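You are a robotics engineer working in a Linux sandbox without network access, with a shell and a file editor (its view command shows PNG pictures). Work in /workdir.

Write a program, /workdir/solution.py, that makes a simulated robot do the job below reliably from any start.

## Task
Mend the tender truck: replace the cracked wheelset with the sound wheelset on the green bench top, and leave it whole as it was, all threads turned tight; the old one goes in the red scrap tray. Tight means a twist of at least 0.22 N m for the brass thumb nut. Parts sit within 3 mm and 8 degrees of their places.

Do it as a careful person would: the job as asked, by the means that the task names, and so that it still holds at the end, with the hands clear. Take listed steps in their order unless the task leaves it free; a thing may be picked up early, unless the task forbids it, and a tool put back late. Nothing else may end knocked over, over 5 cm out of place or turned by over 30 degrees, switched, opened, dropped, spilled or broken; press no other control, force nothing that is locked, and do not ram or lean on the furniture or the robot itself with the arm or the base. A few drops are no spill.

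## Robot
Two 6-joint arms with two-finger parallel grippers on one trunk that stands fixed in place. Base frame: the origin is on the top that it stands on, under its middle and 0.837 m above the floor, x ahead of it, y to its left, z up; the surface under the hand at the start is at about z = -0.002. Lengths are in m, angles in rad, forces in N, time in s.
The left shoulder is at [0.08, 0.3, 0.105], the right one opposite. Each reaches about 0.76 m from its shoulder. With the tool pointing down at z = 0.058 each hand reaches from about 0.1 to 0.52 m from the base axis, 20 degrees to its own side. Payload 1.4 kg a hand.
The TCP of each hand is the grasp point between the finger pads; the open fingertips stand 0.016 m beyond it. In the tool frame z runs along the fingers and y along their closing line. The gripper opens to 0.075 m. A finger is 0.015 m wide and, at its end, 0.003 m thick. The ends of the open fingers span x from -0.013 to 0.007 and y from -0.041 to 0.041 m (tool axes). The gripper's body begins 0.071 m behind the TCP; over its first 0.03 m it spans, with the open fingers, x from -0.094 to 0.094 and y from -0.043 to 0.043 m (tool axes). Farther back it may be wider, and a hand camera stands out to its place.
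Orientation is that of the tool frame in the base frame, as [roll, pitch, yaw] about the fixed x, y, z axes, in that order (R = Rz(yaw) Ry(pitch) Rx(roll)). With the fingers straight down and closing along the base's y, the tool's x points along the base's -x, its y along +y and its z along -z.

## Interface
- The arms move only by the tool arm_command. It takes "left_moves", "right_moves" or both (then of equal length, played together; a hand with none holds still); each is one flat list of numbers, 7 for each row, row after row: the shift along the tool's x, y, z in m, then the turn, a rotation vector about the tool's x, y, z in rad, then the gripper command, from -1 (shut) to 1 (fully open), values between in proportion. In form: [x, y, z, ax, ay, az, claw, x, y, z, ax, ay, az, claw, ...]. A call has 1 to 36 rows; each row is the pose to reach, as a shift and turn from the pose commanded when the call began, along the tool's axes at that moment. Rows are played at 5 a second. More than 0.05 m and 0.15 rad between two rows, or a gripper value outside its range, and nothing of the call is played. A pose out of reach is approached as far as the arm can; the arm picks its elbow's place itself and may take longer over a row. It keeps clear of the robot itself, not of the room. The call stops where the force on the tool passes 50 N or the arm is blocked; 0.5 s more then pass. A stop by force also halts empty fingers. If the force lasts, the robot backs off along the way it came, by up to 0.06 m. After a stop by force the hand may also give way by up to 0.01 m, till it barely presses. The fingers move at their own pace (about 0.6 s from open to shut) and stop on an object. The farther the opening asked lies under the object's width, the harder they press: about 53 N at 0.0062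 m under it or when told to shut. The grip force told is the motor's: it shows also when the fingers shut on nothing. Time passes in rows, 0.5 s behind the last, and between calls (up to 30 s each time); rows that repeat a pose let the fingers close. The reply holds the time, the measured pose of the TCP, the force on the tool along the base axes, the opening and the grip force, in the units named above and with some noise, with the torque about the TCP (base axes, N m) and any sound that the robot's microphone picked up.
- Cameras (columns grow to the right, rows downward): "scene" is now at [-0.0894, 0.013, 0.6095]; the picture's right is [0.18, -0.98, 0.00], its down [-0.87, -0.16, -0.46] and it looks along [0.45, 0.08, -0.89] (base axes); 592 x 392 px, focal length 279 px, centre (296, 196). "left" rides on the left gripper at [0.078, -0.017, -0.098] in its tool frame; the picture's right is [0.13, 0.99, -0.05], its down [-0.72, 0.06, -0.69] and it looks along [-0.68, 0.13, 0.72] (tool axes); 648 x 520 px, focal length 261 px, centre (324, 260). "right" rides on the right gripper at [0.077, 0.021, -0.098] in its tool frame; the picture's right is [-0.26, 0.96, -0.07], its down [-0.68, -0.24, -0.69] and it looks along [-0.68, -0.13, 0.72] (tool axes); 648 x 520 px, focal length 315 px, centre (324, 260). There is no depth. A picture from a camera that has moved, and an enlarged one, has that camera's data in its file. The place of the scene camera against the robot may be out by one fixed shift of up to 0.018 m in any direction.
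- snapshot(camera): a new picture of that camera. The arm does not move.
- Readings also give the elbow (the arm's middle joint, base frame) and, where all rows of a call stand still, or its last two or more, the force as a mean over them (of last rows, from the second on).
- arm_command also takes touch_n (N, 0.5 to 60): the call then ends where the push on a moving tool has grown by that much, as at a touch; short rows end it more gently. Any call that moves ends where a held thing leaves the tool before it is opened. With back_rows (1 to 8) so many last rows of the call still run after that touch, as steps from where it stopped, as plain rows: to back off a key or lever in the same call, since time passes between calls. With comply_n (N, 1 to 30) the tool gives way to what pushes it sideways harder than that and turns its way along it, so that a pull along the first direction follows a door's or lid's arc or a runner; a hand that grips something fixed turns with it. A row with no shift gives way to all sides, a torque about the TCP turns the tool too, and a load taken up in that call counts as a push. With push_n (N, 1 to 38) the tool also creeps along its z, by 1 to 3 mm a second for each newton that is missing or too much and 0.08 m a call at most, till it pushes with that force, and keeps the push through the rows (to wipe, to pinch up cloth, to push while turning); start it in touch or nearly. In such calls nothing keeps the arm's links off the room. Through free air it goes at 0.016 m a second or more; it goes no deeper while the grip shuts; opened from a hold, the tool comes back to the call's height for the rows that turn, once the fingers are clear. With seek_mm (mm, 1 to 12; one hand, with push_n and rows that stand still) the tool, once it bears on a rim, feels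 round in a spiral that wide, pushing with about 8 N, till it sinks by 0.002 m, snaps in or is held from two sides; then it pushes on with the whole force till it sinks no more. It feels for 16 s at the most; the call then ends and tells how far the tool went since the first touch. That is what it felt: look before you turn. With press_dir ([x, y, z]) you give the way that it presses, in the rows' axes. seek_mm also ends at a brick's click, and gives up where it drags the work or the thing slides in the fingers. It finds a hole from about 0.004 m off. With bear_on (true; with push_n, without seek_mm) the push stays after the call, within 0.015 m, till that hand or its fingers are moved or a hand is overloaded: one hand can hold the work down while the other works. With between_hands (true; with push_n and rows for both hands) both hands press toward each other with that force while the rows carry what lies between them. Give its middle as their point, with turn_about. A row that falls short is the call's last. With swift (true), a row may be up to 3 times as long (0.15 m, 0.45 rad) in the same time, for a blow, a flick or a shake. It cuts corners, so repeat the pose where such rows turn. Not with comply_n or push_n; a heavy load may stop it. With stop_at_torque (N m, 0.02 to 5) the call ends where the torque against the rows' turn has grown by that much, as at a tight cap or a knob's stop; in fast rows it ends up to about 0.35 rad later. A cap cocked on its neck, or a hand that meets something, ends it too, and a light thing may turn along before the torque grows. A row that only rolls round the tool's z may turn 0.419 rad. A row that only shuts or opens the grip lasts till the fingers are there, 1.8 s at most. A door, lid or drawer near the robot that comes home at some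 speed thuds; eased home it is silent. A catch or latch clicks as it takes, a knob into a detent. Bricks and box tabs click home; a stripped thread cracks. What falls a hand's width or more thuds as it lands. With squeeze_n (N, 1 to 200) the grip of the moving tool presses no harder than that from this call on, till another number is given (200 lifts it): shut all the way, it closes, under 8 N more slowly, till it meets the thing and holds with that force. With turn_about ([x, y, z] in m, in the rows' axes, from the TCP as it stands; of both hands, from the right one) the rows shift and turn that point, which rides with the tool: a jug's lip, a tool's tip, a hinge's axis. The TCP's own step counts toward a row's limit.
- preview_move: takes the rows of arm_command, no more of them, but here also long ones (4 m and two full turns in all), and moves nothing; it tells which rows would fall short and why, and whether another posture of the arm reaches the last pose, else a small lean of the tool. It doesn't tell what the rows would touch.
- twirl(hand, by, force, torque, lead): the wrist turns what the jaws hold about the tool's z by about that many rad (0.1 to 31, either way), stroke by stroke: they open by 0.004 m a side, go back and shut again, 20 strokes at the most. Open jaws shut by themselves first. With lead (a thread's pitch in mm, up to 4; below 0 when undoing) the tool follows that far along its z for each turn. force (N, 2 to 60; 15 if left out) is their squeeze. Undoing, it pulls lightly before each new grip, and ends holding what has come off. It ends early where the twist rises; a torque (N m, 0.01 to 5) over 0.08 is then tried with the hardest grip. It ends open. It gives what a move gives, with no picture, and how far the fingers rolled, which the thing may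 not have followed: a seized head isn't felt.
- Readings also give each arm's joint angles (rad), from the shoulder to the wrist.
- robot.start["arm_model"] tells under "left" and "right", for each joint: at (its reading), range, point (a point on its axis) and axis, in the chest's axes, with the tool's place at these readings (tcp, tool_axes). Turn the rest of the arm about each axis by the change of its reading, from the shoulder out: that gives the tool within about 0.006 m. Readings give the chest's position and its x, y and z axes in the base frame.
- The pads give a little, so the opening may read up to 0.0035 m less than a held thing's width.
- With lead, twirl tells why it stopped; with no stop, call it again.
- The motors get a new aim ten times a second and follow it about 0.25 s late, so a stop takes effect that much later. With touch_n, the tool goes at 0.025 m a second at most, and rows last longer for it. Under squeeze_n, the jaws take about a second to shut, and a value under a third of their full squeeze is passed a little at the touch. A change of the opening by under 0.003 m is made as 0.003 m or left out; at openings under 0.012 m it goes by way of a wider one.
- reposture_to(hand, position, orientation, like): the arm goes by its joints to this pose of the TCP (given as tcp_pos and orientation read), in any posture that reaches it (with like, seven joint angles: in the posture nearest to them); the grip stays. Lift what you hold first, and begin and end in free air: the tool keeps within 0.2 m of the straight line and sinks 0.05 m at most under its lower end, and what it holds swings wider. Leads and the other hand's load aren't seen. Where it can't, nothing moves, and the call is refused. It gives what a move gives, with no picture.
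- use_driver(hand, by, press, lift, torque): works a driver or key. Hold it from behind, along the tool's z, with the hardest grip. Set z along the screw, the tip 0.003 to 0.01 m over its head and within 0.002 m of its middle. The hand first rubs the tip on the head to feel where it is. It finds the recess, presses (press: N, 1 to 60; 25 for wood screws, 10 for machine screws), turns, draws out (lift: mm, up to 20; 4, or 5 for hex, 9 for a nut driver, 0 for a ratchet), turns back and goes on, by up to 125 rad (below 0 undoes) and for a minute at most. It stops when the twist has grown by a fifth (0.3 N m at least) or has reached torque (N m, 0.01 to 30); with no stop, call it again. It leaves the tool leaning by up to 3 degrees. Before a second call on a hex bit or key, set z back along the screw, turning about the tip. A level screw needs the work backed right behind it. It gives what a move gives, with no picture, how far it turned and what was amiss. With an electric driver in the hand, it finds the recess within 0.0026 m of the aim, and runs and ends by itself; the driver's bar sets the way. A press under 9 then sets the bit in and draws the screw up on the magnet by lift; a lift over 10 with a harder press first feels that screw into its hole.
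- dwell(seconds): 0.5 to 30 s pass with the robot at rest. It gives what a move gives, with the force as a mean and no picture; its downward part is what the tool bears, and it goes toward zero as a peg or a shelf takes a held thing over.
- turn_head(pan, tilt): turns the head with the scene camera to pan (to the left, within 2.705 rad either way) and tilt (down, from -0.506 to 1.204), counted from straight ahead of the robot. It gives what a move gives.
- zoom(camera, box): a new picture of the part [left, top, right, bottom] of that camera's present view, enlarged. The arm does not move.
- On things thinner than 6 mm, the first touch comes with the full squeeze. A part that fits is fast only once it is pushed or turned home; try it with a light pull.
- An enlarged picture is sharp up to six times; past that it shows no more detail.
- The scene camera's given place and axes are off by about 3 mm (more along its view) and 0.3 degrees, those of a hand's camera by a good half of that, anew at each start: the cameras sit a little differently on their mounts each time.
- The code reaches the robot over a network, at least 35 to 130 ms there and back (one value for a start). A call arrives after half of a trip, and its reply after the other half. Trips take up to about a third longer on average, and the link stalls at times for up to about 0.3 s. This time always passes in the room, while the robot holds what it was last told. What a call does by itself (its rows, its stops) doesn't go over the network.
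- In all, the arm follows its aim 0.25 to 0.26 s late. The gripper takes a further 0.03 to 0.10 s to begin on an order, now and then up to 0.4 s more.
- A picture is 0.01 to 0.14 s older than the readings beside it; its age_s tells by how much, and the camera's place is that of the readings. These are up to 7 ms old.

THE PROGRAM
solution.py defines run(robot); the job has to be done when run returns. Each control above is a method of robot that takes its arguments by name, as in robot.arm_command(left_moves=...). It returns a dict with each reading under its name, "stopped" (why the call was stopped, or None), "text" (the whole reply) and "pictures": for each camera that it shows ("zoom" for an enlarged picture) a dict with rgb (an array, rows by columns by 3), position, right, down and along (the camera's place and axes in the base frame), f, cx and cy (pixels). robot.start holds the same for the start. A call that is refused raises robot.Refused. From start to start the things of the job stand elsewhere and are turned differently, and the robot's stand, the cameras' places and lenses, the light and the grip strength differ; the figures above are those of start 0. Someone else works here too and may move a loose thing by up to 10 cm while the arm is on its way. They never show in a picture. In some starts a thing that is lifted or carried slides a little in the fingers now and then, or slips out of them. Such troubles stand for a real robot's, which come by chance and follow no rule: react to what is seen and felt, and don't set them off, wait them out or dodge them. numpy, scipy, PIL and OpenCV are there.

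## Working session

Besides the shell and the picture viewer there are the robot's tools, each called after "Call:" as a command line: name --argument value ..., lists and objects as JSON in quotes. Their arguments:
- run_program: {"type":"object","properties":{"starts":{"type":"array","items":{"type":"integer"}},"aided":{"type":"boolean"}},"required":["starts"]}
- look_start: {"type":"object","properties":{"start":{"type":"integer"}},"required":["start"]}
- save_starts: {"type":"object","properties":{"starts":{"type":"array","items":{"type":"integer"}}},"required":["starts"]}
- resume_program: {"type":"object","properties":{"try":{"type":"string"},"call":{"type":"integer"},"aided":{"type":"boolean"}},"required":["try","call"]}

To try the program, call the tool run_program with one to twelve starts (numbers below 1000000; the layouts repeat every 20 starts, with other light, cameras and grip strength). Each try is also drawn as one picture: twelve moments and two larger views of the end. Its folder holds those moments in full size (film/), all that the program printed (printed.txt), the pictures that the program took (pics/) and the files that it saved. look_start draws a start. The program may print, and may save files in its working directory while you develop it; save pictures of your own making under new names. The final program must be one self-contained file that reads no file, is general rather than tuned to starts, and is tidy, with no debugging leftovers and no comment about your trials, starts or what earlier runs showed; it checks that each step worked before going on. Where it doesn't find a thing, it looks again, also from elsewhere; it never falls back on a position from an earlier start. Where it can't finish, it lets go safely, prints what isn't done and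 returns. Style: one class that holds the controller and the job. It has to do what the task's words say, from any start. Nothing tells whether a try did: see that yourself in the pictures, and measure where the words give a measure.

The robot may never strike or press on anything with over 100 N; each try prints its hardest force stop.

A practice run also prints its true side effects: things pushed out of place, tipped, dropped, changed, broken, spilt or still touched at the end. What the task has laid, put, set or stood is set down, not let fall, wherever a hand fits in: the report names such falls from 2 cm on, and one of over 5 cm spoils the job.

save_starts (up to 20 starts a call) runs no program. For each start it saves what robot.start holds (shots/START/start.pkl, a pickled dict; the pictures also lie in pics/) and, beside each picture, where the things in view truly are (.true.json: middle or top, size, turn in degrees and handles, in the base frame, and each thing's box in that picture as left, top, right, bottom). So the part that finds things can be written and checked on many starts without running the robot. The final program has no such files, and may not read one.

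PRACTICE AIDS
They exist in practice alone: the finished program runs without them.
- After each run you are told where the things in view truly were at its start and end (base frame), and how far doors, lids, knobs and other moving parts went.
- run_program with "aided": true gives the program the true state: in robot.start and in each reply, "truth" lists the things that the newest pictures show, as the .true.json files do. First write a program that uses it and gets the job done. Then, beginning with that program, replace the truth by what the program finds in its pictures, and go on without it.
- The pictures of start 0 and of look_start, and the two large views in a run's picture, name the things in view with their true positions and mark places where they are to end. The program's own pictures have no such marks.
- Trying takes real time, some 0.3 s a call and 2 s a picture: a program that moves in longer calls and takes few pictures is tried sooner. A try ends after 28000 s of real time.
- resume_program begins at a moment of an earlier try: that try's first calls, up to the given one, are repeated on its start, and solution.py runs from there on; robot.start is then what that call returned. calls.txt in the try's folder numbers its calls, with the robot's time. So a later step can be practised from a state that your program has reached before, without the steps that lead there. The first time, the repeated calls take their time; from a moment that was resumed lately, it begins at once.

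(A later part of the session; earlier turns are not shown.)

```bash
cd /workdir/dev && cat p2_find.py p3_motion.py
```

```text
    # ------------------------------------------------------------ finding things

    def set_up_head(self, pan, tilt):
        """Aim the head at the bench, and place its camera by the robot's own base plates."""
        self.note(self.robot.turn_head(pan=pan, tilt=tilt))
        self.lenses["scene"] = self.robot.snapshot(camera="scene")["pictures"]["scene"]
        self.place("scene camera", camera_pose(self.lenses["scene"]), None, doubt(11, 0.3))
        self.balance(self.view("scene"))
        views = [self.view("scene", (0.06, side * 0.3, 0), 0.32) for side in SIDES]
        for view in views:
            red, green, blue = np.moveaxis(view.image, 2, 0)
            greenness = cv2.GaussianBlur((green - red) / (green + red + blue + 30), (0, 0), 0.7)
            view.image = np.dstack([600 * greenness.clip(0, np.percentile(greenness, 65))] * 3)
        before = self.belief()
        if self.fit(views, ["plates"])["plates"] < 0.5:
            self.adopt(before)

    def bench_height(self):
        return self.world("bench")[2, 3]

    def from_above(self, view, height=0.0):
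        """A view's colours, laid on the bench grid at this height over the bench."""
        points = BENCH_GRID + (self.bench_height() + height) * UP
        pixels = project(view.picture, carry(inverse(self.world(view.eye)), points))
        return cv2.remap(view.image, pixels.astype(np.float32), None, cv2.INTER_LINEAR)

    def points_at(self, view, pixels, height):
        """The points at this height that a view shows in these pixels."""
        camera = self.world(view.eye)
        rays = rays_through(view.picture, pixels) @ camera[:3, :3].T
        return camera[:3, 3] + rays * (height - camera[2, 3]) / rays[..., 2:].clip(None, -0.01)

    def find_truck(self):
        """Find the truck in its jig: a wooden oblong on the green that bears out the model."""
        top = colour_masks(self.from_above(self.view("scene"), 0.02))
        offsets = np.stack(np.meshgrid(*[np.arange(-64, 65) * CELL] * 2, indexing="ij"), axis=-1)
        headings, scores = np.arange(-180, 0, 5) * DEG, []
        for heading in headings:
            beyond = (np.abs(offsets @ pose(turn=heading * UP)[:2, :2]) - (0.115, 0.055)).max(2)
            inner, ring = beyond < 0, (beyond > 0.005) & (beyond < 0.025)
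            scores.append(cv2.filter2D(np.float32(top.warm & ~top.red), -1, inner / inner.sum())
                          + cv2.filter2D(np.float32(top.green), -1, 0.6 * ring / ring.sum()))
        best, headings = np.max(scores, axis=0), headings[np.argmax(scores, axis=0)]
        before = self.belief()
        for _ in range(5):
            cell = np.unravel_index(best.argmax(), best.shape)
            best[np.linalg.norm(BENCH_GRID - BENCH_GRID[cell], axis=2) < 0.02] = 0
            self.place("jig", pose(BENCH_GRID[cell], headings[cell] * UP), "bench",
                       doubt((8, 8, 0.3), (0, 0, 3)))
            for name in ASSEMBLY:
                self.seat(name)
            close = self.view("scene", self.spot("truck", (0, 0, -20))[:3, 3], 0.3)
            shares = self.fit([close], ["jig", *ASSEMBLY])
            if min(shares["jig"], shares["keeper"]) > 0.7:
                return self.pick_out_cracked(close)
            self.adopt(before)
        return False

    def redness(self, view, name):
        """How red the reddest quarter of a wheelset's visible treads is."""
        rim = spokes(np.array([0, 1, 0]), 22.5, 40)
        treads = np.vstack([rim + (0, side * 37, 0) for side in SIDES])
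        seen = view.image[self.pixels_of(view, carry(self.world(name), treads * self.size(name)))] + 4
        return np.percentile([1, *seen[:, 0] / seen[:, 1]], 75)

    def pixels_of(self, view, points):
        """The rows and columns at which the view shows these points, as far as it does."""
        local = carry(inverse(self.world(view.eye)), points[~self.hidden(view, points)])
        pixels = np.round(project(view.picture, local)).astype(int)[:, ::-1]
        return tuple(pixels[((pixels >= 0) & (pixels < view.image.shape[:2])).all(1)].T)

    def pick_out_cracked(self, view):
        """The cracked wheelset is the one with red bands."""
        lead = self.redness(view, "cracked") - self.redness(view, "sound")
        if lead < 0:
            for table in (self.frames, self.seats):
                table["cracked"], table["sound"] = table["sound"], table["cracked"]
        self.seats["spare"] = self.seats["cracked"]
        return abs(lead) > 0.5

    def find_tray(self):
        """Find the red tray; its frame lies on its floor, with y along its length."""
        red = np.uint8(colour_masks(self.from_above(self.view("scene"), 0.015)).red)
        red = cv2.morphologyEx(red, cv2.MORPH_OPEN, np.ones((5, 5), np.uint8))
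        patches = cv2.findContours(red, cv2.RETR_EXTERNAL, cv2.CHAIN_APPROX_SIMPLE)[0]
        patch = max(patches, key=cv2.contourArea, default=None)
        if patch is None or cv2.contourArea(patch) * CELL**2 < 0.008:
            return False
        corners = cv2.boxPoints(cv2.minAreaRect(patch))[:, ::-1] * CELL + BENCH_GRID[0, 0, :2]
        across, along = sorted(np.diff(corners[:3], axis=0), key=np.linalg.norm)
        self.tray_size = np.linalg.norm([across, along], axis=1)
        self.place("tray", pose((*corners.mean(0), 0.004), np.arctan2(*across[::-1]) * UP), "bench",
                   doubt(0, 0))
        return True

    def explained(self, view):
        """Which cells of the bench grid the view shows known things in front of."""
        coarse = BENCH_GRID[2::4, 2::4] + self.bench_height() * UP
        known = self.hidden(view, coarse.reshape(-1, 3)).reshape(coarse.shape[:2])
        return grown(np.kron(known, np.ones((4, 4))), 0.01)

    def survey(self):
        """Map where the bench is bare, and where something large stands on it that may be tall."""
        view = self.view("scene")
        floor = colour_masks(self.from_above(view))
        plates = (np.abs(BENCH_GRID[..., :2]) < (0.12, 0.42)).all(2)
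        low = density(floor.green | floor.red | plates | self.explained(view), 0.005) > 0.5
        self.bare_room, self.tall = room_within(floor.green), grown(~grown(low, 0.045), 0.045)

    def strange_wood(self):
        """The cells of the bench grid with unexplained wood on them, amid the green."""
        view = self.view("scene")
        self.first_sight = self.from_above(view)
        floor = colour_masks(self.first_sight)
        return (floor.warm & ~self.explained(view) & ~grown(floor.red, 0.012)
                & (density(floor.green, 0.07) > 0.2))

    def newcomers(self):
        """The cells of the bench grid with something on them that was not there at first."""
        floor = self.from_above(self.view("scene"))
        changed = np.abs(cv2.GaussianBlur(floor - self.first_sight, (0, 0), 1)).max(2) > 22
        return changed & ~colour_masks(floor).green

    def guesses(self, name, view, mask, middle, tumbled):
        """Poses near a point at which a part would explain many edges in the mask, the best first."""
        maps, back = edge_maps(view.image, mask), inverse(self.world(view.eye))
        centres = np.float32(5 * np.argwhere((mask & ~colour_masks(view.image).green)[::5, ::5])[:, ::-1])
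        guesses = []
        for heading in np.linspace(0, 2 * np.pi, 1501 if tumbled else 75, endpoint=False):
            roll = self.random.normal(0, self.random.choice((0.1, 0.4, 1.5)))
            pitch, height = self.random.uniform(-0.85, 0.85) ** 3, 0.08 * self.random.random() ** 2
            turn = Rotation.from_euler("xyz", (tumbled * roll, tumbled * pitch, heading)).as_matrix()
            guess = pose((*middle[:2], self.bench_height() + tumbled * height)) @ self.resting(name, turn)
            self.place(name, guess, None, doubt(0, 0))
            samples = self.outline(view, [name], alone=True)
            spots = self.points_at(view, centres, guess[2, 3])
            near = np.linalg.norm(spots - guess[:3, 3], axis=1) < 0.075
            if len(samples.points) > 12 and near.any():
                some = self.random.permutation(len(samples.points))[:90]
                template = samples.pixels[some] - project(view.picture, carry(back, guess[:3, 3]))
                support = edge_support(maps, centres[near, None] + np.float32(template),
                                       samples.normals[some], samples.weights[some], 3)
                guesses.append((support.max() * stoutness(template), pose(spots[near][support.argmax()], turn)))
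        return [guess for _, guess in sorted(guesses, key=itemgetter(0), reverse=True)]

    def likeness(self, name, view, mask):
        """Fit a part to a view, and tell how well it shows there within the mask."""
        share = self.fit([view], [name])[name]
        shown, whole = (self.outline(view, [name], alone) for alone in (False, True))
        if len(shown.points) < 12:
            return 0.0
        if name in WHEELSETS and (np.linalg.norm(self.relative(name, "sound")[:3, 3]) < 0.02
                                  or (self.redness(view, name) > 1.7) != (name == "cracked")):
            return 0.0
        columns, rows = np.int32(shown.pixels).T
        return share * stoutness(shown.pixels) * min(1, 1.2 * mask[rows, columns].sum() / len(whole.points))

    def hunt(self, name, view, middle, suspects, tumbled):
        """Look for a part near a point, lying level or anyhow; give the best likeness and its pose."""
        pixels = np.moveaxis(np.indices(view.image.shape[:2])[::-1], 0, -1)
        mask = suspects[grid_cells(self.points_at(view, pixels, self.bench_height()))]
        play = doubt((4, 4, 8), 6) if tumbled else doubt((3, 3, 2.5), (1, 1, 3))
        before = self.belief()

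        def assess(guess):
            for _ in range(2):
                self.place(name, guess, None, play)
                share, guess = self.likeness(name, view, mask), self.world(name)
                self.adopt(before)
            return share, guess

        tried = []
        for guess in self.guesses(name, view, mask, middle, tumbled):
            rivals = sum(np.linalg.norm((guess - other)[:2, 3]) < 0.012 for other in tried)
            if rivals < 4 and len(tried) < (16 if tumbled else 3):
                tried.append(guess)
        best = max([(0.0, None), *map(assess, tried)], key=itemgetter(0))
        for _ in range(16 if tumbled and best[0] > 0.45 else 0):
            ray = unit((best[1] - self.world(view.eye))[:3, 3])
            guess = pose(self.random.normal(0, 0.02) * ray) @ best[1] @ pose(turn=self.random.normal(0, 0.12, 3))
            best = max(best, assess(guess), key=itemgetter(0))
        self.adopt(before)
        return best

    def find(self, name, near, suspects, tumbled):
        """Search these cells of the bench grid for a part, from the head and then from the hands."""
        self.place(name, pose(near - UP), None, doubt(0, 0))
        eye, middles = self.world("scene camera")[:3, 3], []
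        scores = density(suspects, 0.012 if name == "nut" else 0.04)
        while scores.max() > 0.2:
            cell = BENCH_GRID[np.unravel_index(scores.argmax(), scores.shape)]
            scores[np.linalg.norm(BENCH_GRID - cell, axis=2) < 0.06] = 0
            middles.append(cell + 0.05 * (eye - cell))
        middles.sort(key=lambda middle: np.linalg.norm(middle - near))
        best = (0.55, None)
        for camera, middle in [*product(["scene"], middles[:12]), *product(HANDS, [near])]:
            if camera in HANDS and not self.peer(camera, middle):
                continue
            view, region = self.view(camera, middle, 0.28), grown(suspects, 0.1 if camera in HANDS else 0.015)
            best = max(best, self.hunt(name, view, middle, region, tumbled), key=itemgetter(0))
            if best[0] > (0.65 if name in WHEELSETS else 0.82):
                break
        if best[1] is None:
            return False
        sunk = self.bench_height() + (self.resting(name, best[1][:3, :3]) - best[1])[2, 3]
        ray = eye - best[1][:3, 3]
        self.place(name, pose(max(sunk, 0) * ray / ray[2]) @ best[1], None, FOUND_PLAY)
        return True

    # ------------------------------------------------------------ moving
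    # A target is a pose that the hand is truly to have; an aim is one in terms of its readings.

    def note(self, reply):
        self.reading = reply
        for hand in HANDS:
            self.follow(hand, self.read_pose(hand))
        return reply

    def aim_for(self, hand, target):
        true, read = self.world(hand), self.arms[hand].read
        return pose((target + read - true)[:3, 3], (read @ inverse(true) @ target)[:3, :3])

    def reachable(self, hand, aim):
        """The aim, leaned as little as it takes to reach it, and the joints' angles there."""
        chain = self.arms[hand].chain
        axis = unit(np.cross(aim[:3, 3] - chain.points[0], UP))
        for lean in np.r_[0:6, 6:20:2, 20:70:4, -5:-30:-5] * DEG:
            leaned = pose(aim[:3, 3], (pose(turn=lean * axis) @ aim)[:3, :3])
            angles = joint_angles(chain, leaned)
            if angles is not None:
                return leaned, angles
        raise RuntimeError(f"the {hand} hand cannot reach its next place")

    def command(self, hand, rows, **options):
        """Play rows of an aim and a claw value each; tell whether the hand went all the way."""
        arm = self.arms[hand]
        for first in range(0, len(rows), 36):
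            batch, moves = rows[first:first + 36], []
            for aim, claw in batch:
                step = inverse(arm.aim) @ aim
                moves += [round(float(value), 7) for value in (*step[:3, 3], *turn_of(step), claw)]
            reply = self.note(self.robot.arm_command(**{hand + "_moves": moves}, **options))
            arm.aim, arm.claw = batch[-1]
            if reply["stopped"] or "out of reach" in reply["text"]:
                arm.aim = arm.read
                if self.held(hand) and "left the tool" in reply["text"]:
                    raise LookupError(f"the {self.held(hand)[0]} has slipped out of the fingers")
                return False
        return True

    def play(self, hand, aims, stride=0.012):
        """Move through these aims in straight lines."""
        arm, rows = self.arms[hand], []
        for start, end in zip([arm.aim, *aims], aims):
            count = 1 + int(max(np.linalg.norm((end - start)[:3, 3]) / stride,
                                angle_between(start, end) / 0.12))
            rows += [(between(start, end, (k + 1) / count), arm.claw) for k in range(count)]
        return self.command(hand, rows)

    def rise(self, hand, height, stride=0.006):
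        self.play(hand, [self.reachable(hand, raised(self.arms[hand].aim, height))[0]], stride)

    def glide(self, hand, target):
        self.play(hand, [self.reachable(hand, self.aim_for(hand, target))[0]])

    def settle(self, hand, target):
        """Come to rest at the target, with a fading wiggle that frees the joints of their friction."""
        arm = self.arms[hand]
        aim, angles = self.reachable(hand, pose(arm.trim) @ self.aim_for(hand, target))
        wiggle = [forward(arm.chain, angles + 2.6 * (-0.8) ** k * DEAD_BANDS)[0] for k in range(7)]
        self.play(hand, [aim, *wiggle, aim])
        arm.trim = (0.4 * arm.trim + 0.6 * (aim - arm.read)[:3, 3]).clip(-2.5 * MM, 2.5 * MM)

    def clearances(self, hand, aims):
        """How high above what stands on the bench the hand and its load are at each aim."""
        ground = np.float32(self.bench_height() + LOW_THINGS * (self.bare_room == 0))
        for name in self.things():
            points = self.rim_points(name)
            np.maximum.at(ground, grid_cells(points), points[:, 2])
        ground = cv2.dilate(ground, disc(0.015))
        true, read = self.world(hand), self.arms[hand].read
        load = [self.rim_points(name) for name in self.held(hand)]
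        gripper = carry(true, [FINGERTIP * UP, *finger_points(0.06), *gripper_underside(0.06)])
        points = np.vstack([*load, gripper]) - true[:3, 3]
        paths = [points @ (aim @ inverse(read))[:3, :3].T + (aim + true - read)[:3, 3] for aim in aims]
        return np.array([(path[:, 2] - ground[grid_cells(path)]).min() for path in paths])

    def travel(self, hand, target):
        """Go to the target over what is in the way: well above it, or low with a part in hand."""
        arm = self.arms[hand]
        (start, first), (end, last) = (self.reachable(hand, aim)
                                       for aim in (arm.aim, self.aim_for(hand, target)))
        count = 2 + int(max(np.abs(last - first).max() / 0.1, np.linalg.norm((end - start)[:2, 3]) / 0.014))
        aims = [pose(point, forward(arm.chain, angles)[0][:3, :3]) for point, angles
                in zip(np.linspace(start[:3, 3], end[:3, 3], count), np.linspace(first, last, count))]
        heights = np.linspace(start[2, 3], end[2, 3], count)
        margin, lowest = (0.012, 0) if self.held(hand) else (0.03, 0.11)
        needed = (heights - self.clearances(hand, aims) + margin).clip(lowest)
        needed = np.minimum(np.maximum.accumulate(needed), np.maximum.accumulate(needed[::-1])[::-1])
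        lifts = np.maximum(needed, heights.min()) - heights
        aims = [self.reachable(hand, raised(aim, lift))[0]
                for aim, lift in zip(aims, lifts if self.held(hand) else lifts.clip(0))]
        if not self.play(hand, [*aims, end], 0.02):
            raise LookupError(f"the {hand} hand was held up on its way")

    def pinch(self, hand, squeeze=200):
        self.command(hand, [(self.arms[hand].aim, -1)], squeeze_n=squeeze)

    def release(self, hand):
        for name in self.held(hand):
            self.place(name, self.world(name), None, FOUND_PLAY)
        gap = self.reading[hand + "_finger_gap"] + JAW_ROOM + 0.0015
        self.command(hand, [(self.arms[hand].aim, claw_for(gap))], squeeze_n=200)

    def withdraw(self):
        """Take the hands to their resting places, high up before their shoulders."""
        for hand, arm in self.arms.items():
            rest = grip_pose((0.27, 1.06 * arm.chain.points[0, 1], 0.165), 0, 8 * DEG)
            if np.linalg.norm((rest - self.world(hand))[:3, 3]) > 0.02:
                self.travel(hand, rest)

    def peer(self, hand, point):
        """Hold a hand's camera over a point, if the arm gets there."""
        x, y, _ = point - self.arms[hand].chain.points[0]
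        vantage = grip_pose((*point[:2], self.bench_height() + 0.115), np.arctan2(y, x))
        if np.isinf(strain(self.arms[hand].chain, vantage)):
            return False
        self.withdraw()
        self.arms[hand].claw = 1.0
        self.travel(hand, vantage)
        return True
```

```bash
cd /workdir/dev && cat p4_job.py
```

```text
    # ------------------------------------------------------------ choosing grips and places

    def width(self, name, grip):
        """How wide a part is between the fingers in this grip."""
        return HANDLING[name].widths[np.abs(grip[:3, 1]).argmax()] * self.size(name)

    def level_pose(self, name):
        """A part's pose without the turn that its round shape leaves free."""
        frame = self.world(name)
        if name == "keeper":
            return frame
        axis = frame[:3, 2 if name == "nut" else 1]
        level = unit(np.cross(axis, UP))
        if name != "nut":
            return pose(frame[:3, 3], np.c_[level, axis, np.cross(level, axis)])
        if abs(axis[2]) < 0.95:
            return pose(frame[:3, 3], np.c_[np.cross(level, axis), level, axis])
        return pose(frame[:3, 3], (np.pi * (axis[2] < 0), 0, 0))

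    def workable(self, hand, name, frame, grip):
        """Whether a hand can move up and down with this grip on a part, clear of other things."""
        target, gap = frame @ grip, self.width(name, grip) + JAW_ROOM
        body, fingers = carry(target, gripper_underside(gap)), carry(target, finger_points(gap))
        cells = grid_cells(body)
        ground = np.select([self.tall[cells], self.bare_room[cells] == 0], [0.11, LOW_THINGS], 0.004)
        if (body[:, 2] - ground).min() < self.bench_height() or fingers[:, 2].min() < self.bench_height() - 0.004:
            return False
        aim = self.aim_for(hand, target)
        for rise in (HANDLING[name].lift * self.size(name) + 0.003, -0.004):
            if joint_angles(self.arms[hand].chain, raised(aim, rise), 0.06) is None:
                return False
        return not (self.covered(body, name, 6).any() or self.covered(fingers, name, 0.3).any())

    def places(self, name, where):
        """The frames on which a part may be put in the truck, the tray or on the bench, with costs."""
        part, size = HANDLING[name], self.size(name)
        if where == "truck":
            poses = [pose(np.multiply(self.seats[name], size), turn * DEG * UP) for turn in part.turns]
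            return np.array(poses), np.zeros(len(poses))
        turns = np.arange(0, 360, 30) * DEG
        along = heading_of(self.world("truck")) if where == "bench" else 0
        poses = np.array([pose(turn=(along + turn) * UP) for turn in turns])
        costs = np.sin(turns) ** 2 * (name != "nut")
        if where == "tray":
            return poses, 2 * costs
        spots = BENCH_GRID[::6, ::6].reshape(-1, 3)
        poses = np.array([pose(spot) for spot in spots])[:, None] @ poses
        spine = np.einsum("stij,kj->stki", poses[..., :3, :], np.insert(np.multiply(part.spine, size), 3, 1, 1))
        room = self.bare_room[grid_cells(spine)].min(2)
        distance = np.linalg.norm((spots - self.world("truck")[:3, 3])[:, :2], axis=1)
        costs = costs + 10 * distance[:, None] + 80 * (0.06 - room).clip(0)
        free = (room > 0.036) & (np.linalg.norm(spots, axis=1) > 0.12)[:, None]
        return poses[free], costs[free]

    def lie(self, name, where, grip):
        """How a part is put on its place: upright, or as nearly so as this grip allows."""
        if where == "truck":
            return pose()
        lean = max(np.arccos(-grip[2, 2].clip(-1, 1)) - max(TILTS) * DEG, 0)
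        return self.resting(name, pose(turn=lean * unit(np.cross(UP, grip[:3, 2])))[:3, :3])

    def choose(self, name, where, grips):
        """The cheapest plan for these grips (cost, hand, pose on the part) that works, or None."""
        frames, costs = self.places(name, where)
        options = []
        for cost, hand, grip in grips:
            places = frames @ self.lie(name, where, grip)
            totals = cost + costs + strain(self.arms[hand].chain, self.world(where) @ places @ grip)
            options += [(totals[k], hand, grip, places[k]) for k in np.argsort(totals)[:1000] if totals[k] < np.inf]
        for _, hand, grip, place in sorted(options, key=itemgetter(0))[:4000]:
            if self.workable(hand, name, self.world(where) @ place, grip):
                return SimpleNamespace(name=name, where=where, place=place, hand=hand, grip=grip)
        return None

    def possible_grips(self, name, rise=0.0):
        """The cost, the hand and its pose on the part for each grip that can be taken now."""
        source, grips = self.level_pose(name), []
        if self.frames[name].parent in HANDS:
            return [(0, self.frames[name].parent, inverse(self.frames[name].pose))]
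        for hand, hold, tilt in product(HANDS, HANDLING[name].holds, np.multiply(TILTS, DEG)):
            hold = pose(hold[:3, 3] * self.size(name), hold[:3, :3])
            grip = hold @ grip_pose((rise + 5 * MM * abs(np.sin(tilt))) * UP, 0, tilt)
            cost = (strain(self.arms[hand].chain, source @ grip) + 4 * np.arccos(-grip[2, 2].clip(-1, 1))
                    + 60 * abs(hold[0, 3]) + self.random.random() * max(self.setbacks - 1, 0))
            if (source @ hold)[2, 2] > 0.5 and cost < np.inf and self.workable(hand, name, source, grip):
                grips.append((cost, hand, grip))
        if not grips:
            raise RuntimeError(f"no hand can take the {name} where it lies")
        return sorted(grips, key=itemgetter(0))

    def plan(self, name, where):
        """Choose a hand, a grip and a place; on the bench, if no grip serves all the way."""
        grips = self.possible_grips(name)
        upright = [(cost, hand, grip) for cost, hand, grip in grips if grip[2, 2] < -0.75]
        plan = self.choose(name, where, upright) or self.choose(name, "bench", grips)
        if not plan:
            raise RuntimeError(f"there is no place within reach for the {name}")
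        return plan

    # ------------------------------------------------------------ handling parts

    def look(self, hand, where):
        """Fit the truck or a loose part, and what the hand holds, to new pictures of two cameras."""
        root = "jig" if "jig" in self.lineage(where) else where
        names = [name for name in self.frames if name in SHAPES and {root, hand} & set(self.lineage(name))]
        views = [self.view("scene", self.spot(where)[:3, 3] - 0.01 * UP, 0.27), self.view(hand)]
        for name in names:
            self.unsettle(name, 1)
        before = self.belief()
        shares = self.fit(views, names)
        doubtful = [[name] for name in names if name in HANDLING and shares[name] < 0.62]
        for group, order in product([names, *doubtful], (views, views[::-1])):
            if all(shares[name] > 0.62 for name in group if name in HANDLING):
                continue
            best = self.belief()
            if group is names:
                self.adopt(before)
                self.loosen(hand, doubt(3, 0.9))
            for name in group:
                self.unsettle(name, 1 if group is names else 4)
            anew = {**shares, **self.fit(order, group)}
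            if sum(anew.values()) > sum(shares.values()):
                shares = anew
            else:
                self.adopt(best)
        if max(shares.values()) < 0.5:
            self.adopt(before)
        return shares

    def watch(self, hand, name, where=None):
        """Look, and make sure that a part still is where it is taken to be."""
        frame = self.frames[name]
        if frame.parent == hand and not self.grips(hand, name, inverse(frame.pose)):
            raise LookupError(f"the {name} is not between the fingers")
        where = where or ("truck" if frame.parent == "truck" else name)
        shares = self.look(hand, where)
        if shares[name] < 0.5 or shares[where] < 0.4:
            raise LookupError(f"the {name} is not where it was")

    def grips(self, hand, name, grip):
        return -0.006 < self.reading[hand + "_finger_gap"] - self.width(name, grip) < 0.003

    def approach(self, hand, name, grip):
        """Bring the open fingers round a part, looking on the way."""
        planned = self.level_pose(name) @ grip
        self.arms[hand].claw = claw_for(self.width(name, grip) + JAW_ROOM)
        for go, distance in ((self.travel, 0.04), (self.glide, 0.02)):
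            go(hand, backed(self.level_pose(name) @ grip, distance))
            self.watch(hand, name)
            target = self.level_pose(name) @ grip
            if np.linalg.norm((target - planned)[:3, 3]) > 0.012 or angle_between(target, planned) > 12 * DEG:
                raise LookupError(f"the {name} lies otherwise than it seemed")
        self.centre(hand, name, grip)

    def centre(self, hand, name, grip):
        for _ in range(3):
            self.settle(hand, self.level_pose(name) @ grip)
            self.watch(hand, name)
            if np.linalg.norm((self.level_pose(name) @ grip - self.world(hand))[:3, 3]) < 1.6 * MM:
                break

    def pick(self, plan):
        """Take hold of the part and lift it out of its place."""
        name, hand = plan.name, plan.hand
        self.approach(hand, name, plan.grip)
        self.pinch(hand)
        if not self.grips(hand, name, plan.grip):
            raise LookupError(f"the fingers missed the {name}")
        where = "truck" if self.frames[name].parent == "truck" else name
        start, height = self.arms[hand].aim, self.relative(name, "truck")[2, 3]
        self.place(name, inverse(plan.grip), hand, HELD_PLAY)
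        if where == "truck":
            self.rise(hand, 0.008, 0.003)
            self.watch(hand, name, where)
            if self.relative(name, "truck")[2, 3] < height + 2 * MM:
                self.play(hand, [start], 0.002)
                self.release(hand)
                raise LookupError(f"the {name} does not come off the truck")
        self.play(hand, [raised(start, HANDLING[name].lift * self.size(name) + 0.003)], 0.003)
        self.watch(hand, name, where)

    def hand_for(self, plan):
        """The hand's pose that brings the part to its place, as it now sits in the fingers."""
        return self.world(plan.where) @ plan.place @ inverse(self.frames[plan.name].pose)

    def over_tray(self, hand):
        """Whether the tray still lies all round the middle that it had."""
        ring = carry(self.world("tray"), spokes(UP, 0.42, 48) * (*self.tray_size, 0))
        green = np.hstack([colour_masks(view.image).green[self.pixels_of(view, ring)]
                           for view in (self.view("scene"), self.view(hand))])
        return green.sum() <= 0.1 * len(green)

    def touch_down(self, hand):
        """Lower the hand until what it holds is borne by something; tell whether it is."""
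        arm = self.arms[hand]
        while self.world(hand)[2, 3] > self.bench_height():
            height = arm.read[2, 3]
            self.rise(hand, -0.003)
            if height - arm.read[2, 3] < 1.2 * MM and (arm.read - arm.aim)[2, 3] > 4 * MM:
                return self.play(hand, [arm.read])
        return False

    def set_down(self, plan):
        self.travel(plan.hand, raised(self.hand_for(plan), 0.035 if plan.where == "tray" else 0.014))
        self.look(plan.hand, plan.name)
        if plan.where == "tray" and not self.over_tray(plan.hand):
            raise LookupError("the tray is not where it was")
        self.glide(plan.hand, raised(self.hand_for(plan), 0.004))
        if not self.touch_down(plan.hand):
            raise LookupError(f"the {plan.name} met nothing to stand on")

    def insert(self, plan):
        """Feel the part into its seat on the truck, looking after every step."""
        name, hand, arm = plan.name, plan.hand, self.arms[plan.hand]
        hover = HANDLING[name].lift * self.size(name)
        self.travel(hand, raised(self.hand_for(plan), hover + 0.008))
        self.watch(hand, name, "truck")
        for attempt in range(12):
            stray = np.r_[self.random.normal(0, 0.2 * MM * min(attempt // 2, 4), 2), hover]
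            for _ in range(3):
                self.settle(hand, pose(stray) @ self.hand_for(plan))
                self.watch(hand, name, "truck")
                miss = (self.world("truck") @ plan.place - self.world(name))[:3, 3] + stray
                if np.linalg.norm(miss[:2]) < 0.6 * MM:
                    break
            height, sunk = hover, np.inf
            while sunk > 4 * MM:
                self.rise(hand, (arm.read - arm.aim)[2, 3] - min(height + 0.004, 0.01), 0.002)
                self.watch(hand, name, "truck")
                sunk = height - (self.world(name) - self.world("truck") @ plan.place)[2, 3]
                height -= sunk
                if height < 1.5 * MM:
                    self.play(hand, [arm.read])
                    return
            hover = height + 0.003
        raise LookupError(f"the {name} does not go into its seat")

    def let_go(self, plan):
        self.release(plan.hand)
        if plan.where == "truck":
            self.seat(plan.name)
        elif plan.where == "bench":
            self.place(plan.name, plan.place, "bench", HANDLING[plan.name].play)
        else:
            self.seats.pop(plan.name, None)
        self.play(plan.hand, [self.reachable(plan.hand, backed(self.arms[plan.hand].aim, 0.025))[0]], 0.006)
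        self.watch(plan.hand, plan.name)

    def put_aside(self):
        """Set down on the bench what a hand still holds, and open the fingers."""
        for hand, arm in self.arms.items():
            if self.held(hand) and self.reading[hand + "_finger_gap"] > 0.003:
                self.move(self.held(hand)[0], "bench")
            elif arm.claw == -1:
                self.release(hand)

    def shows(self, name):
        """Whether the head's camera sees a part where it is taken to be."""
        before = self.belief()
        self.unsettle(name, 2 if self.frames[name].parent == "truck" else 0.5)
        share = self.fit([self.view("scene", self.world(name)[:3, 3], 0.27)], [name])[name]
        self.adopt(before)
        return share > (0.6 if name in WHEELSETS else 0.7)

    def regain(self, name):
        """Find a part again, with the hands empty and out of the way."""
        self.put_aside()
        self.withdraw()
        before, last = self.belief(), self.world(name)
        if name in self.seats:
            self.seat(name)
            if self.shows(name):
                return
            self.adopt(before)
        if self.setbacks % 3 and self.shows(name):
            return
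        if not self.find(name, last[:3, 3], self.newcomers(), tumbled=True):
            raise RuntimeError(f"the {name} is nowhere to be seen")
        if name == "keeper":
            middle = self.spot(name, (0, 0, KEEPER_THICKNESS / 2))
            alike = [middle @ pose(turn=turn) for turn in np.pi * np.eye(4, 3)]
            middle = min(alike, key=lambda frame: angle_between(frame, last) + 4 * (frame[2, 2] < 0))
            self.place(name, backed(middle, self.size(name) * KEEPER_THICKNESS / 2), None, FOUND_PLAY)

    def move(self, name, where):
        """Bring a part to the bench, the tray or its seat, by way of the bench if need be."""
        reached = self.frames[name].parent
        for _ in range(4):
            if reached == where:
                return
            if reached not in HANDS:
                self.withdraw()
                self.survey()
            plan = self.plan(name, where)
            if reached not in HANDS:
                self.pick(plan)
            (self.insert if plan.where == "truck" else self.set_down)(plan)
            self.let_go(plan)
            reached = plan.where
        raise RuntimeError(f"the {name} cannot be brought to the {where}")
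```

```bash
cd /workdir/dev && cat p5_nut.py dbg.py xa.py xb.py
```

```text
    # ------------------------------------------------------------ turning the nut
    # A way of 1 tightens, and one of -1 undoes.

    def nut_height(self):
        return self.frames["nut"].pose[2, 3] / MM

    def nut_grip(self, hand, way):
        """The grip on the nut at the start of a stroke, tilted as far as the arm's reach asks."""
        chain, nut = self.arms[hand].chain, self.level_pose("nut")
        x, y, _ = nut[:3, 3] - chain.points[0]
        tips = HANDLING["nut"].holds[0][:3, 3] * self.size("nut")
        for tilt in np.arange(0, 8, 0.5) * DEG:
            midway = grip_pose(tips, np.arctan2(y, x), tilt)
            if joint_angles(chain, raised(self.aim_for(hand, nut @ midway), 0.003)) is not None:
                break
        return midway @ pose(turn=-way * STROKE / 2 * UP)

    def reach_for_nut(self, way):
        """Bring the hand that is better placed for it round the nut."""
        def cost(hand):
            grip = self.nut_grip(hand, 0)
            return strain(self.arms[hand].chain, self.level_pose("nut") @ grip) + 30 * np.hypot(*grip[:2, 2])

        hand = min(HANDS, key=cost)
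        self.withdraw()
        self.approach(hand, "nut", self.nut_grip(hand, way))
        return hand

    def stroke(self, hand, way, angle=STROKE, step=0.4, **options):
        """Take the nut, roll the wrist, let go and roll back; tell whether the twist ended the roll."""
        arm, start = self.arms[hand], self.arms[hand].aim
        lead = PITCH / (2 * np.pi)
        self.command(hand, [(start @ pose(lead * MM * roll * UP, roll * UP), -1)
                            for roll in way * np.linspace(0, angle, 1 + round(angle / step))],
                     squeeze_n=200, **options)
        stiff = "torque" in (self.reading["stopped"] or "")
        rolled, claw = turn_of(inverse(start) @ arm.aim)[2], claw_for(NUT_WIDTH * self.size("nut") + JAW_ROOM)
        self.command(hand, [(start @ pose(turn=roll * UP), claw)
                            for roll in np.linspace(rolled, 0, 2 + int(abs(rolled) / 0.41))])
        self.seats["nut"] = (0, 0, max(self.nut_height() - lead * rolled, KEEPER_THICKNESS))
        self.centre(hand, "nut", self.nut_grip(hand, way))
        self.seats["nut"] = (0, 0, self.nut_height())
        return stiff

    def undo_nut(self):
        """Turn the nut back until it climbs no more."""
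        hand, heights = self.reach_for_nut(-1), [0, 0, 0]
        for _ in range(36):
            self.stroke(hand, -1)
            heights.append(self.nut_height())
            if KEEPER_THICKNESS + 3 * PITCH < heights[-1] < heights[-4] + 0.4 * PITCH:
                return
        raise RuntimeError("the nut does not come undone")

    def tighten_nut(self):
        hand = self.reach_for_nut(1)
        for _ in range(36):
            near = self.nut_height() < KEEPER_THICKNESS + 1.3 * PITCH
            if self.stroke(hand, 1, step=0.1 if near else 0.4, stop_at_torque=0.18) and near:
                if any(self.stroke(hand, 1, 0.875, 0.025, stop_at_torque=twist) for twist in (0.4, 0.33, 0.28)):
                    return
        raise RuntimeError("the nut does not come tight")

    # ------------------------------------------------------------ the job

    def prepare(self):
        """Place the cameras, and find the truck, the tray and the spare wheelset."""
        self.withdraw()
        for hand in HANDS:
            view = self.view(hand)
            self.fit([view], [hand])
            self.balance(view)
        before = self.belief()
        for pan, tilt in ((0.0, 1.1), (0.3, 1.0), (-0.3, 1.0)):
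            self.adopt(before)
            self.set_up_head(pan, tilt)
            if (self.find_truck() and self.find_tray()
                    and self.find("spare", self.world("cracked")[:3, 3], self.strange_wood(), tumbled=False)):
                break
        else:
            raise RuntimeError("the truck, the tray and the sound wheelset are not all to be seen")
        for hand in HANDS:
            if self.peer(hand, self.world("nut")[:3, 3]):
                self.look(hand, "truck")

    def take_nut_off(self):
        if self.frames["nut"].parent == "truck":
            self.undo_nut()
        self.move("nut", "bench")

    def scrap(self):
        """Lay the cracked wheelset in the tray, unless it has been laid there and still is."""
        self.withdraw()
        if not self.find_tray():
            raise RuntimeError("the scrap tray is nowhere to be seen")
        if not self.shows("cracked"):
            raise LookupError("the cracked wheelset is not where it was")
        points = carry(inverse(self.world("tray")), self.rim_points("cracked"))
        if "cracked" in self.seats or (np.abs(points[:, :2]) > self.tray_size / 2 + 0.004).any():
            self.move("cracked", "tray")

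    def put_nut_on(self):
        self.move("nut", "truck")
        self.tighten_nut()

    def centre_wheelsets(self):
        """Pinch a wheelset that has crept along its axle back to the middle of the truck."""
        for name in ("spare", "sound") * 2:
            offset = self.frames[name].pose[1, 3] * self.scale
            if abs(offset) > 1.6 * MM:
                self.withdraw()
                _, hand, grip = self.possible_grips(name, 0.006)[0]
                self.approach(hand, name, pose((0, -offset, 0)) @ grip)
                self.pinch(hand, 10)
                self.let_go(SimpleNamespace(name=name, hand=hand, where="truck"))

    def inspect(self):
        """With the hands clear, see that every part is in its place."""
        self.scrap()
        self.withdraw()
        for name in ("nut", "keeper", "spare", "sound"):
            self.seat(name)
            if not self.shows(name):
                raise RuntimeError(f"the {name} does not show in its seat")

    def persist(self, name, step):
        """Do a step with a part; where something is not as expected, find the part and start over."""
        for self.setbacks in range(12):
            try:
                if self.setbacks and name:
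                    self.regain(name)
                return step()
            except LookupError as trouble:
                print(f"Looking again: {trouble}.")
        raise RuntimeError(f"there is no getting on with the {name}")

    def give_up(self):
        """Set down what is held, on a free place or else right there, and take the hands away."""
        troubles = (LookupError, RuntimeError, self.robot.Refused)
        with suppress(*troubles):
            self.put_aside()
        for hand in filter(self.held, HANDS):
            with suppress(*troubles):
                self.touch_down(hand)
            self.release(hand)
        with suppress(*troubles):
            self.withdraw()

    def mend(self):
        steps = [("find the truck, the tray and the sound wheelset", None, self.prepare),
                 ("take the thumb nut off", "nut", self.take_nut_off),
                 ("take the keeper plate off", "keeper", lambda: self.move("keeper", "bench")),
                 ("scrap the cracked wheelset", "cracked", self.scrap),
                 ("fit the sound wheelset", "spare", lambda: self.move("spare", "truck")),
                 ("put the keeper plate back", "keeper", lambda: self.move("keeper", "truck")),
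                 ("put the nut on and tighten it", "nut", self.put_nut_on),
                 ("centre the wheelsets", "spare", self.centre_wheelsets),
                 ("check the work", "cracked", self.inspect)]
        try:
            while steps:
                self.persist(*steps[0][1:])
                steps.pop(0)
            print("The truck is mended, and the cracked wheelset lies in the scrap tray.")
        except (RuntimeError, self.robot.Refused) as trouble:
            self.give_up()
            print(f"Stopped: {trouble}. Not done: {'; '.join(step[0] for step in steps)}.")


def run(robot):
    TruckMender(robot).mend()
import sys, pickle, time, traceback, builtins
OUT=open('out.txt','w',buffering=1)
def log(*a): OUT.write(' '.join(map(str,a))+'\n')
def print(*a):
    if not str(a[0]).startswith('Looking'):builtins.print(*a)
    if type(sys.exc_info()[1]) in(KeyError,IndexError):log(traceback.format_exc());raise SystemError
    if str(a[0]).startswith(('Looking','Stopped')):log('TROUBLE',*a)
def mm(v): return np.round(np.asarray(v)*1e3,1).tolist()
def dg(v): return np.round(np.asarray(v)/DEG,1).tolist()
class Spy:
    def __init__(s,r):
        s.r=r;s.start=r.start;s.Refused=r.Refused;s.n=0;s.m=None;s.tape=[('start',{},s.strip(r.start))];s.truth=r.start.get('truth');s.npic=0
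    def strip(s,r): return {**r,'pictures':{c:{k:v for k,v in p.items() if k!='rgb'} for c,p in r.get('pictures',{}).items()}}
    def __getattr__(s,name):
        def f(**k):
            s.n+=1
            try: r=getattr(s.r,name)(**k)
            except s.Refused as e: log(s.n,name,'REFUSED',e);raise
            s.tape.append((name,k,s.strip(r)))
            if r.get('truth'):s.truth=r['truth']
            if r.get('pictures'): s.npic+=1
            h=k.get('hand') or ('left' if 'left_moves' in k else 'right' if 'right_moves' in k else None)
            if h and h+'_tcp_pos' in r:
                extra=[l for l in r['text'].split('\n') if not l.startswith(('left_','right_','chest','head','time','left joints allow','right joints allow'))]
                mv=k.get(h+'_moves');o={a:(np.round(b,3).tolist()) for a,b in k.items() if 'moves' not in a and a!='hand'}
                want=''
                if mv and s.m: want='n%d aim%s'%(len(mv)//7,mm(carry(s.m.arms[h].aim,mv[-7:-4])))
                log(s.n,'%.0fs'%r['time'],name[:5],h[0],want,o or '','at',mm(r[h+'_tcp_pos']),'F',r[h+'_ft_force'],'Tz',r[h+'_ft_torque'][2],'gap',mm(r[h+'_finger_gap']),r[h+'_gripper_force'],'q',np.round(r[h+'_joint angles'][4:7:2],2).tolist(),r['stopped'] or '',extra or '')
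            return r
        return f
class Dbg(TruckMender):
    DRAW=True;quiet=False
    def hunt(s,n,v,*a):
        s.quiet=True;q,p=super().hunt(n,v,*a);s.quiet=False
        if p is not None:
            b=s.belief();s.place(n,p,None,doubt(0,0));log('   hunt@%d'%s.robot.n,v.camera,n,'%.2f'%q,mm(p[:3,3]),dg(np.arccos(p[2,2])))
            if s.DRAW:cv2.imwrite('f%03d_h.jpg'%s.robot.n,s.draw(v,[n]),[1,85])
            s.adopt(b)
        return q,p
    def fit(s,views,names):
        q=super().fit(views,names)
        if s.quiet:return q
        log('   fit@%d'%s.robot.n,'+'.join(v.camera for v in views),' '.join('%s=%.2f'%x for x in q.items()),'s=%.4f'%s.scale)
        if s.DRAW:
            for i,v in enumerate(views): cv2.imwrite('f%03d_%d%s.jpg'%(s.robot.n,i,v.camera[0]),s.draw(v,names),[1,85])
        return q
    def draw(s,v,names,z=1.2):
        o=s.outline(v,names);im=cv2.resize(v.picture['rgb'][...,::-1],None,fx=z,fy=z,interpolation=cv2.INTER_CUBIC)
        if len(o.points)>1:
            for u,n,a in zip(o.pixels,o.normals,nearest_edges(v.image,o.pixels,o.normals,1)[2]):
                t=n[::-1]*[1,-1]*1.2
                p,q=[tuple(np.round(((u+k*t+.5)*z-.5)*16).astype(int).tolist()) for k in(-1,1)]
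                cv2.line(im,p,q,(255,255,0) if a>0.4 else (255,0,255),1,cv2.LINE_AA,4)
        return im
    def tell(s,*names):
        key={'nut':'thumb nut','keeper':'keeper plate','cracked':'cracked wheelset','spare':'sound wheelset','sound':'sound wheelset','truck':'walnut tender truck'}
        for n in names:
            p=s.spot(n,(0,0,{'nut':7.5,'keeper':4.5,'truck':-14.5}.get(n,0)))[:3,3]
            c=[t for t in s.robot.truth or [] if key[n] in t['name'] and 'centre' in t]
            R=s.relative(n,'truck');line=['   ',n,'in truck',mm(R[:3,3]),dg(turn_of(R))]
            if c:
                t=min(c,key=lambda t:np.linalg.norm(t['centre']-p));line+=['| true',t['centre'],t['yaw'],t['tilt'],'err',mm(p-t['centre'])]
                if n=='truck':line+=['scale %.4f true %.4f'%(s.scale,t['size'][0]/.176),'bench',mm(s.bench_height()),[t['foot_top_z'][0] for t in s.robot.truth if 'leaflet' in t['name']][:1]]
            log(*line)
    def rel(s,n,h):
        R=s.relative(n,h);log('   ',n,'in',h,mm(R[:3,3]),dg(turn_of(R@pose(turn=(0,np.pi,0)))),'hand err',mm((s.world(h)-s.arms[h].read)[:3,3]),dg(turn_of(s.world(h)@inverse(s.arms[h].read))))
    def watch(s,h,n,w=None):
        try: super().watch(h,n,w)
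        finally: s.rel(n,h);s.tell(n)
    def plan(s,n,w):
        t=time.process_time();p=super().plan(n,w);G=s.world(p.where)@p.place
        log('PLAN',n,p.where,p.hand,'tips',mm(carry(p.grip,(0,0,FINGERTIP))),'head',dg(heading_of(p.grip,1)-np.pi/2),'tilt',dg(np.arccos(-p.grip[2,2])),'goal',mm(G[:3,3]),dg(heading_of(G)),'%.1fs'%(time.process_time()-t));return p
    def prepare(s):
        super().prepare();s.view('scene');s.tell('truck','spare');s.save()
    def undo_nut(s):
        log('STEP undo');super().undo_nut();s.save()
    def move(s,n,w):
        log('STEP',n,w);super().move(n,w);s.save()
    def tighten_nut(s):
        log('STEP tighten');super().tighten_nut();s.tell('spare','sound','keeper');s.save()
    def regain(s,n):
        s.save();super().regain(n);log('REGAINED',s.frames[n].parent);s.tell(n)
    def save(s):
        pickle.dump({k:v for k,v in vars(s).items() if k!='robot'},open('state%d.pkl'%s.robot.n,'wb'));log('   SAVED',s.robot.n)
RESUME=None
def run(robot):
    spy=Spy(robot);t=time.time()
    try:
        if RESUME:
            m=Dbg.__new__(Dbg);vars(m).update(pickle.load(open('/workdir/runs/%s/state%d.pkl'%RESUME,'rb')));m.robot=spy;spy.n=RESUME[1]
            for n,f in m.frames.items():
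                if n in SHAPES:f.shape=SHAPES[n]
        else: m=Dbg(spy)
        spy.m=m;trial(m)
    except Exception: log(traceback.format_exc());print('EXC',traceback.format_exc().split('\n')[-2])
    log('real %.0f s'%(time.time()-t));pickle.dump(spy.tape,open('tape.pkl','wb'))
def trial(m): m.mend()
def trial(m):
    rng=np.random.default_rng(int(abs(m.robot.start['left_tcp_pos'][2]*1e4+m.lenses['scene']['f']*100)))
    P={'keeper':.65,'nut':rng.choice([0,.5]),'cracked':rng.choice([0,0,.5]),'spare':rng.choice([0,0,.5])};st={'on':False}
    def travel(s,h,t):
        st['on']=bool(s.held(h)) and s.setbacks<4 and rng.random()<P[s.held(h)[0]]
        TruckMender.travel(s,h,t)
    def command(s,h,rows,**k):
        if not st['on']:return TruckMender.command(s,h,rows,**k)
        st['on']=False;rows=rows[:rng.integers(1,len(rows)+1)];a=rows[-1][0];c=claw_for(s.reading[h+'_finger_gap']+.008);log('DROP',s.held(h),mm(a[:3,3]))
        TruckMender.command(s,h,rows+[(a,c)]*3+[(a,-1)]*4)
        raise LookupError('injected')
    Dbg.travel=travel;Dbg.command=command
    m.mend()
```

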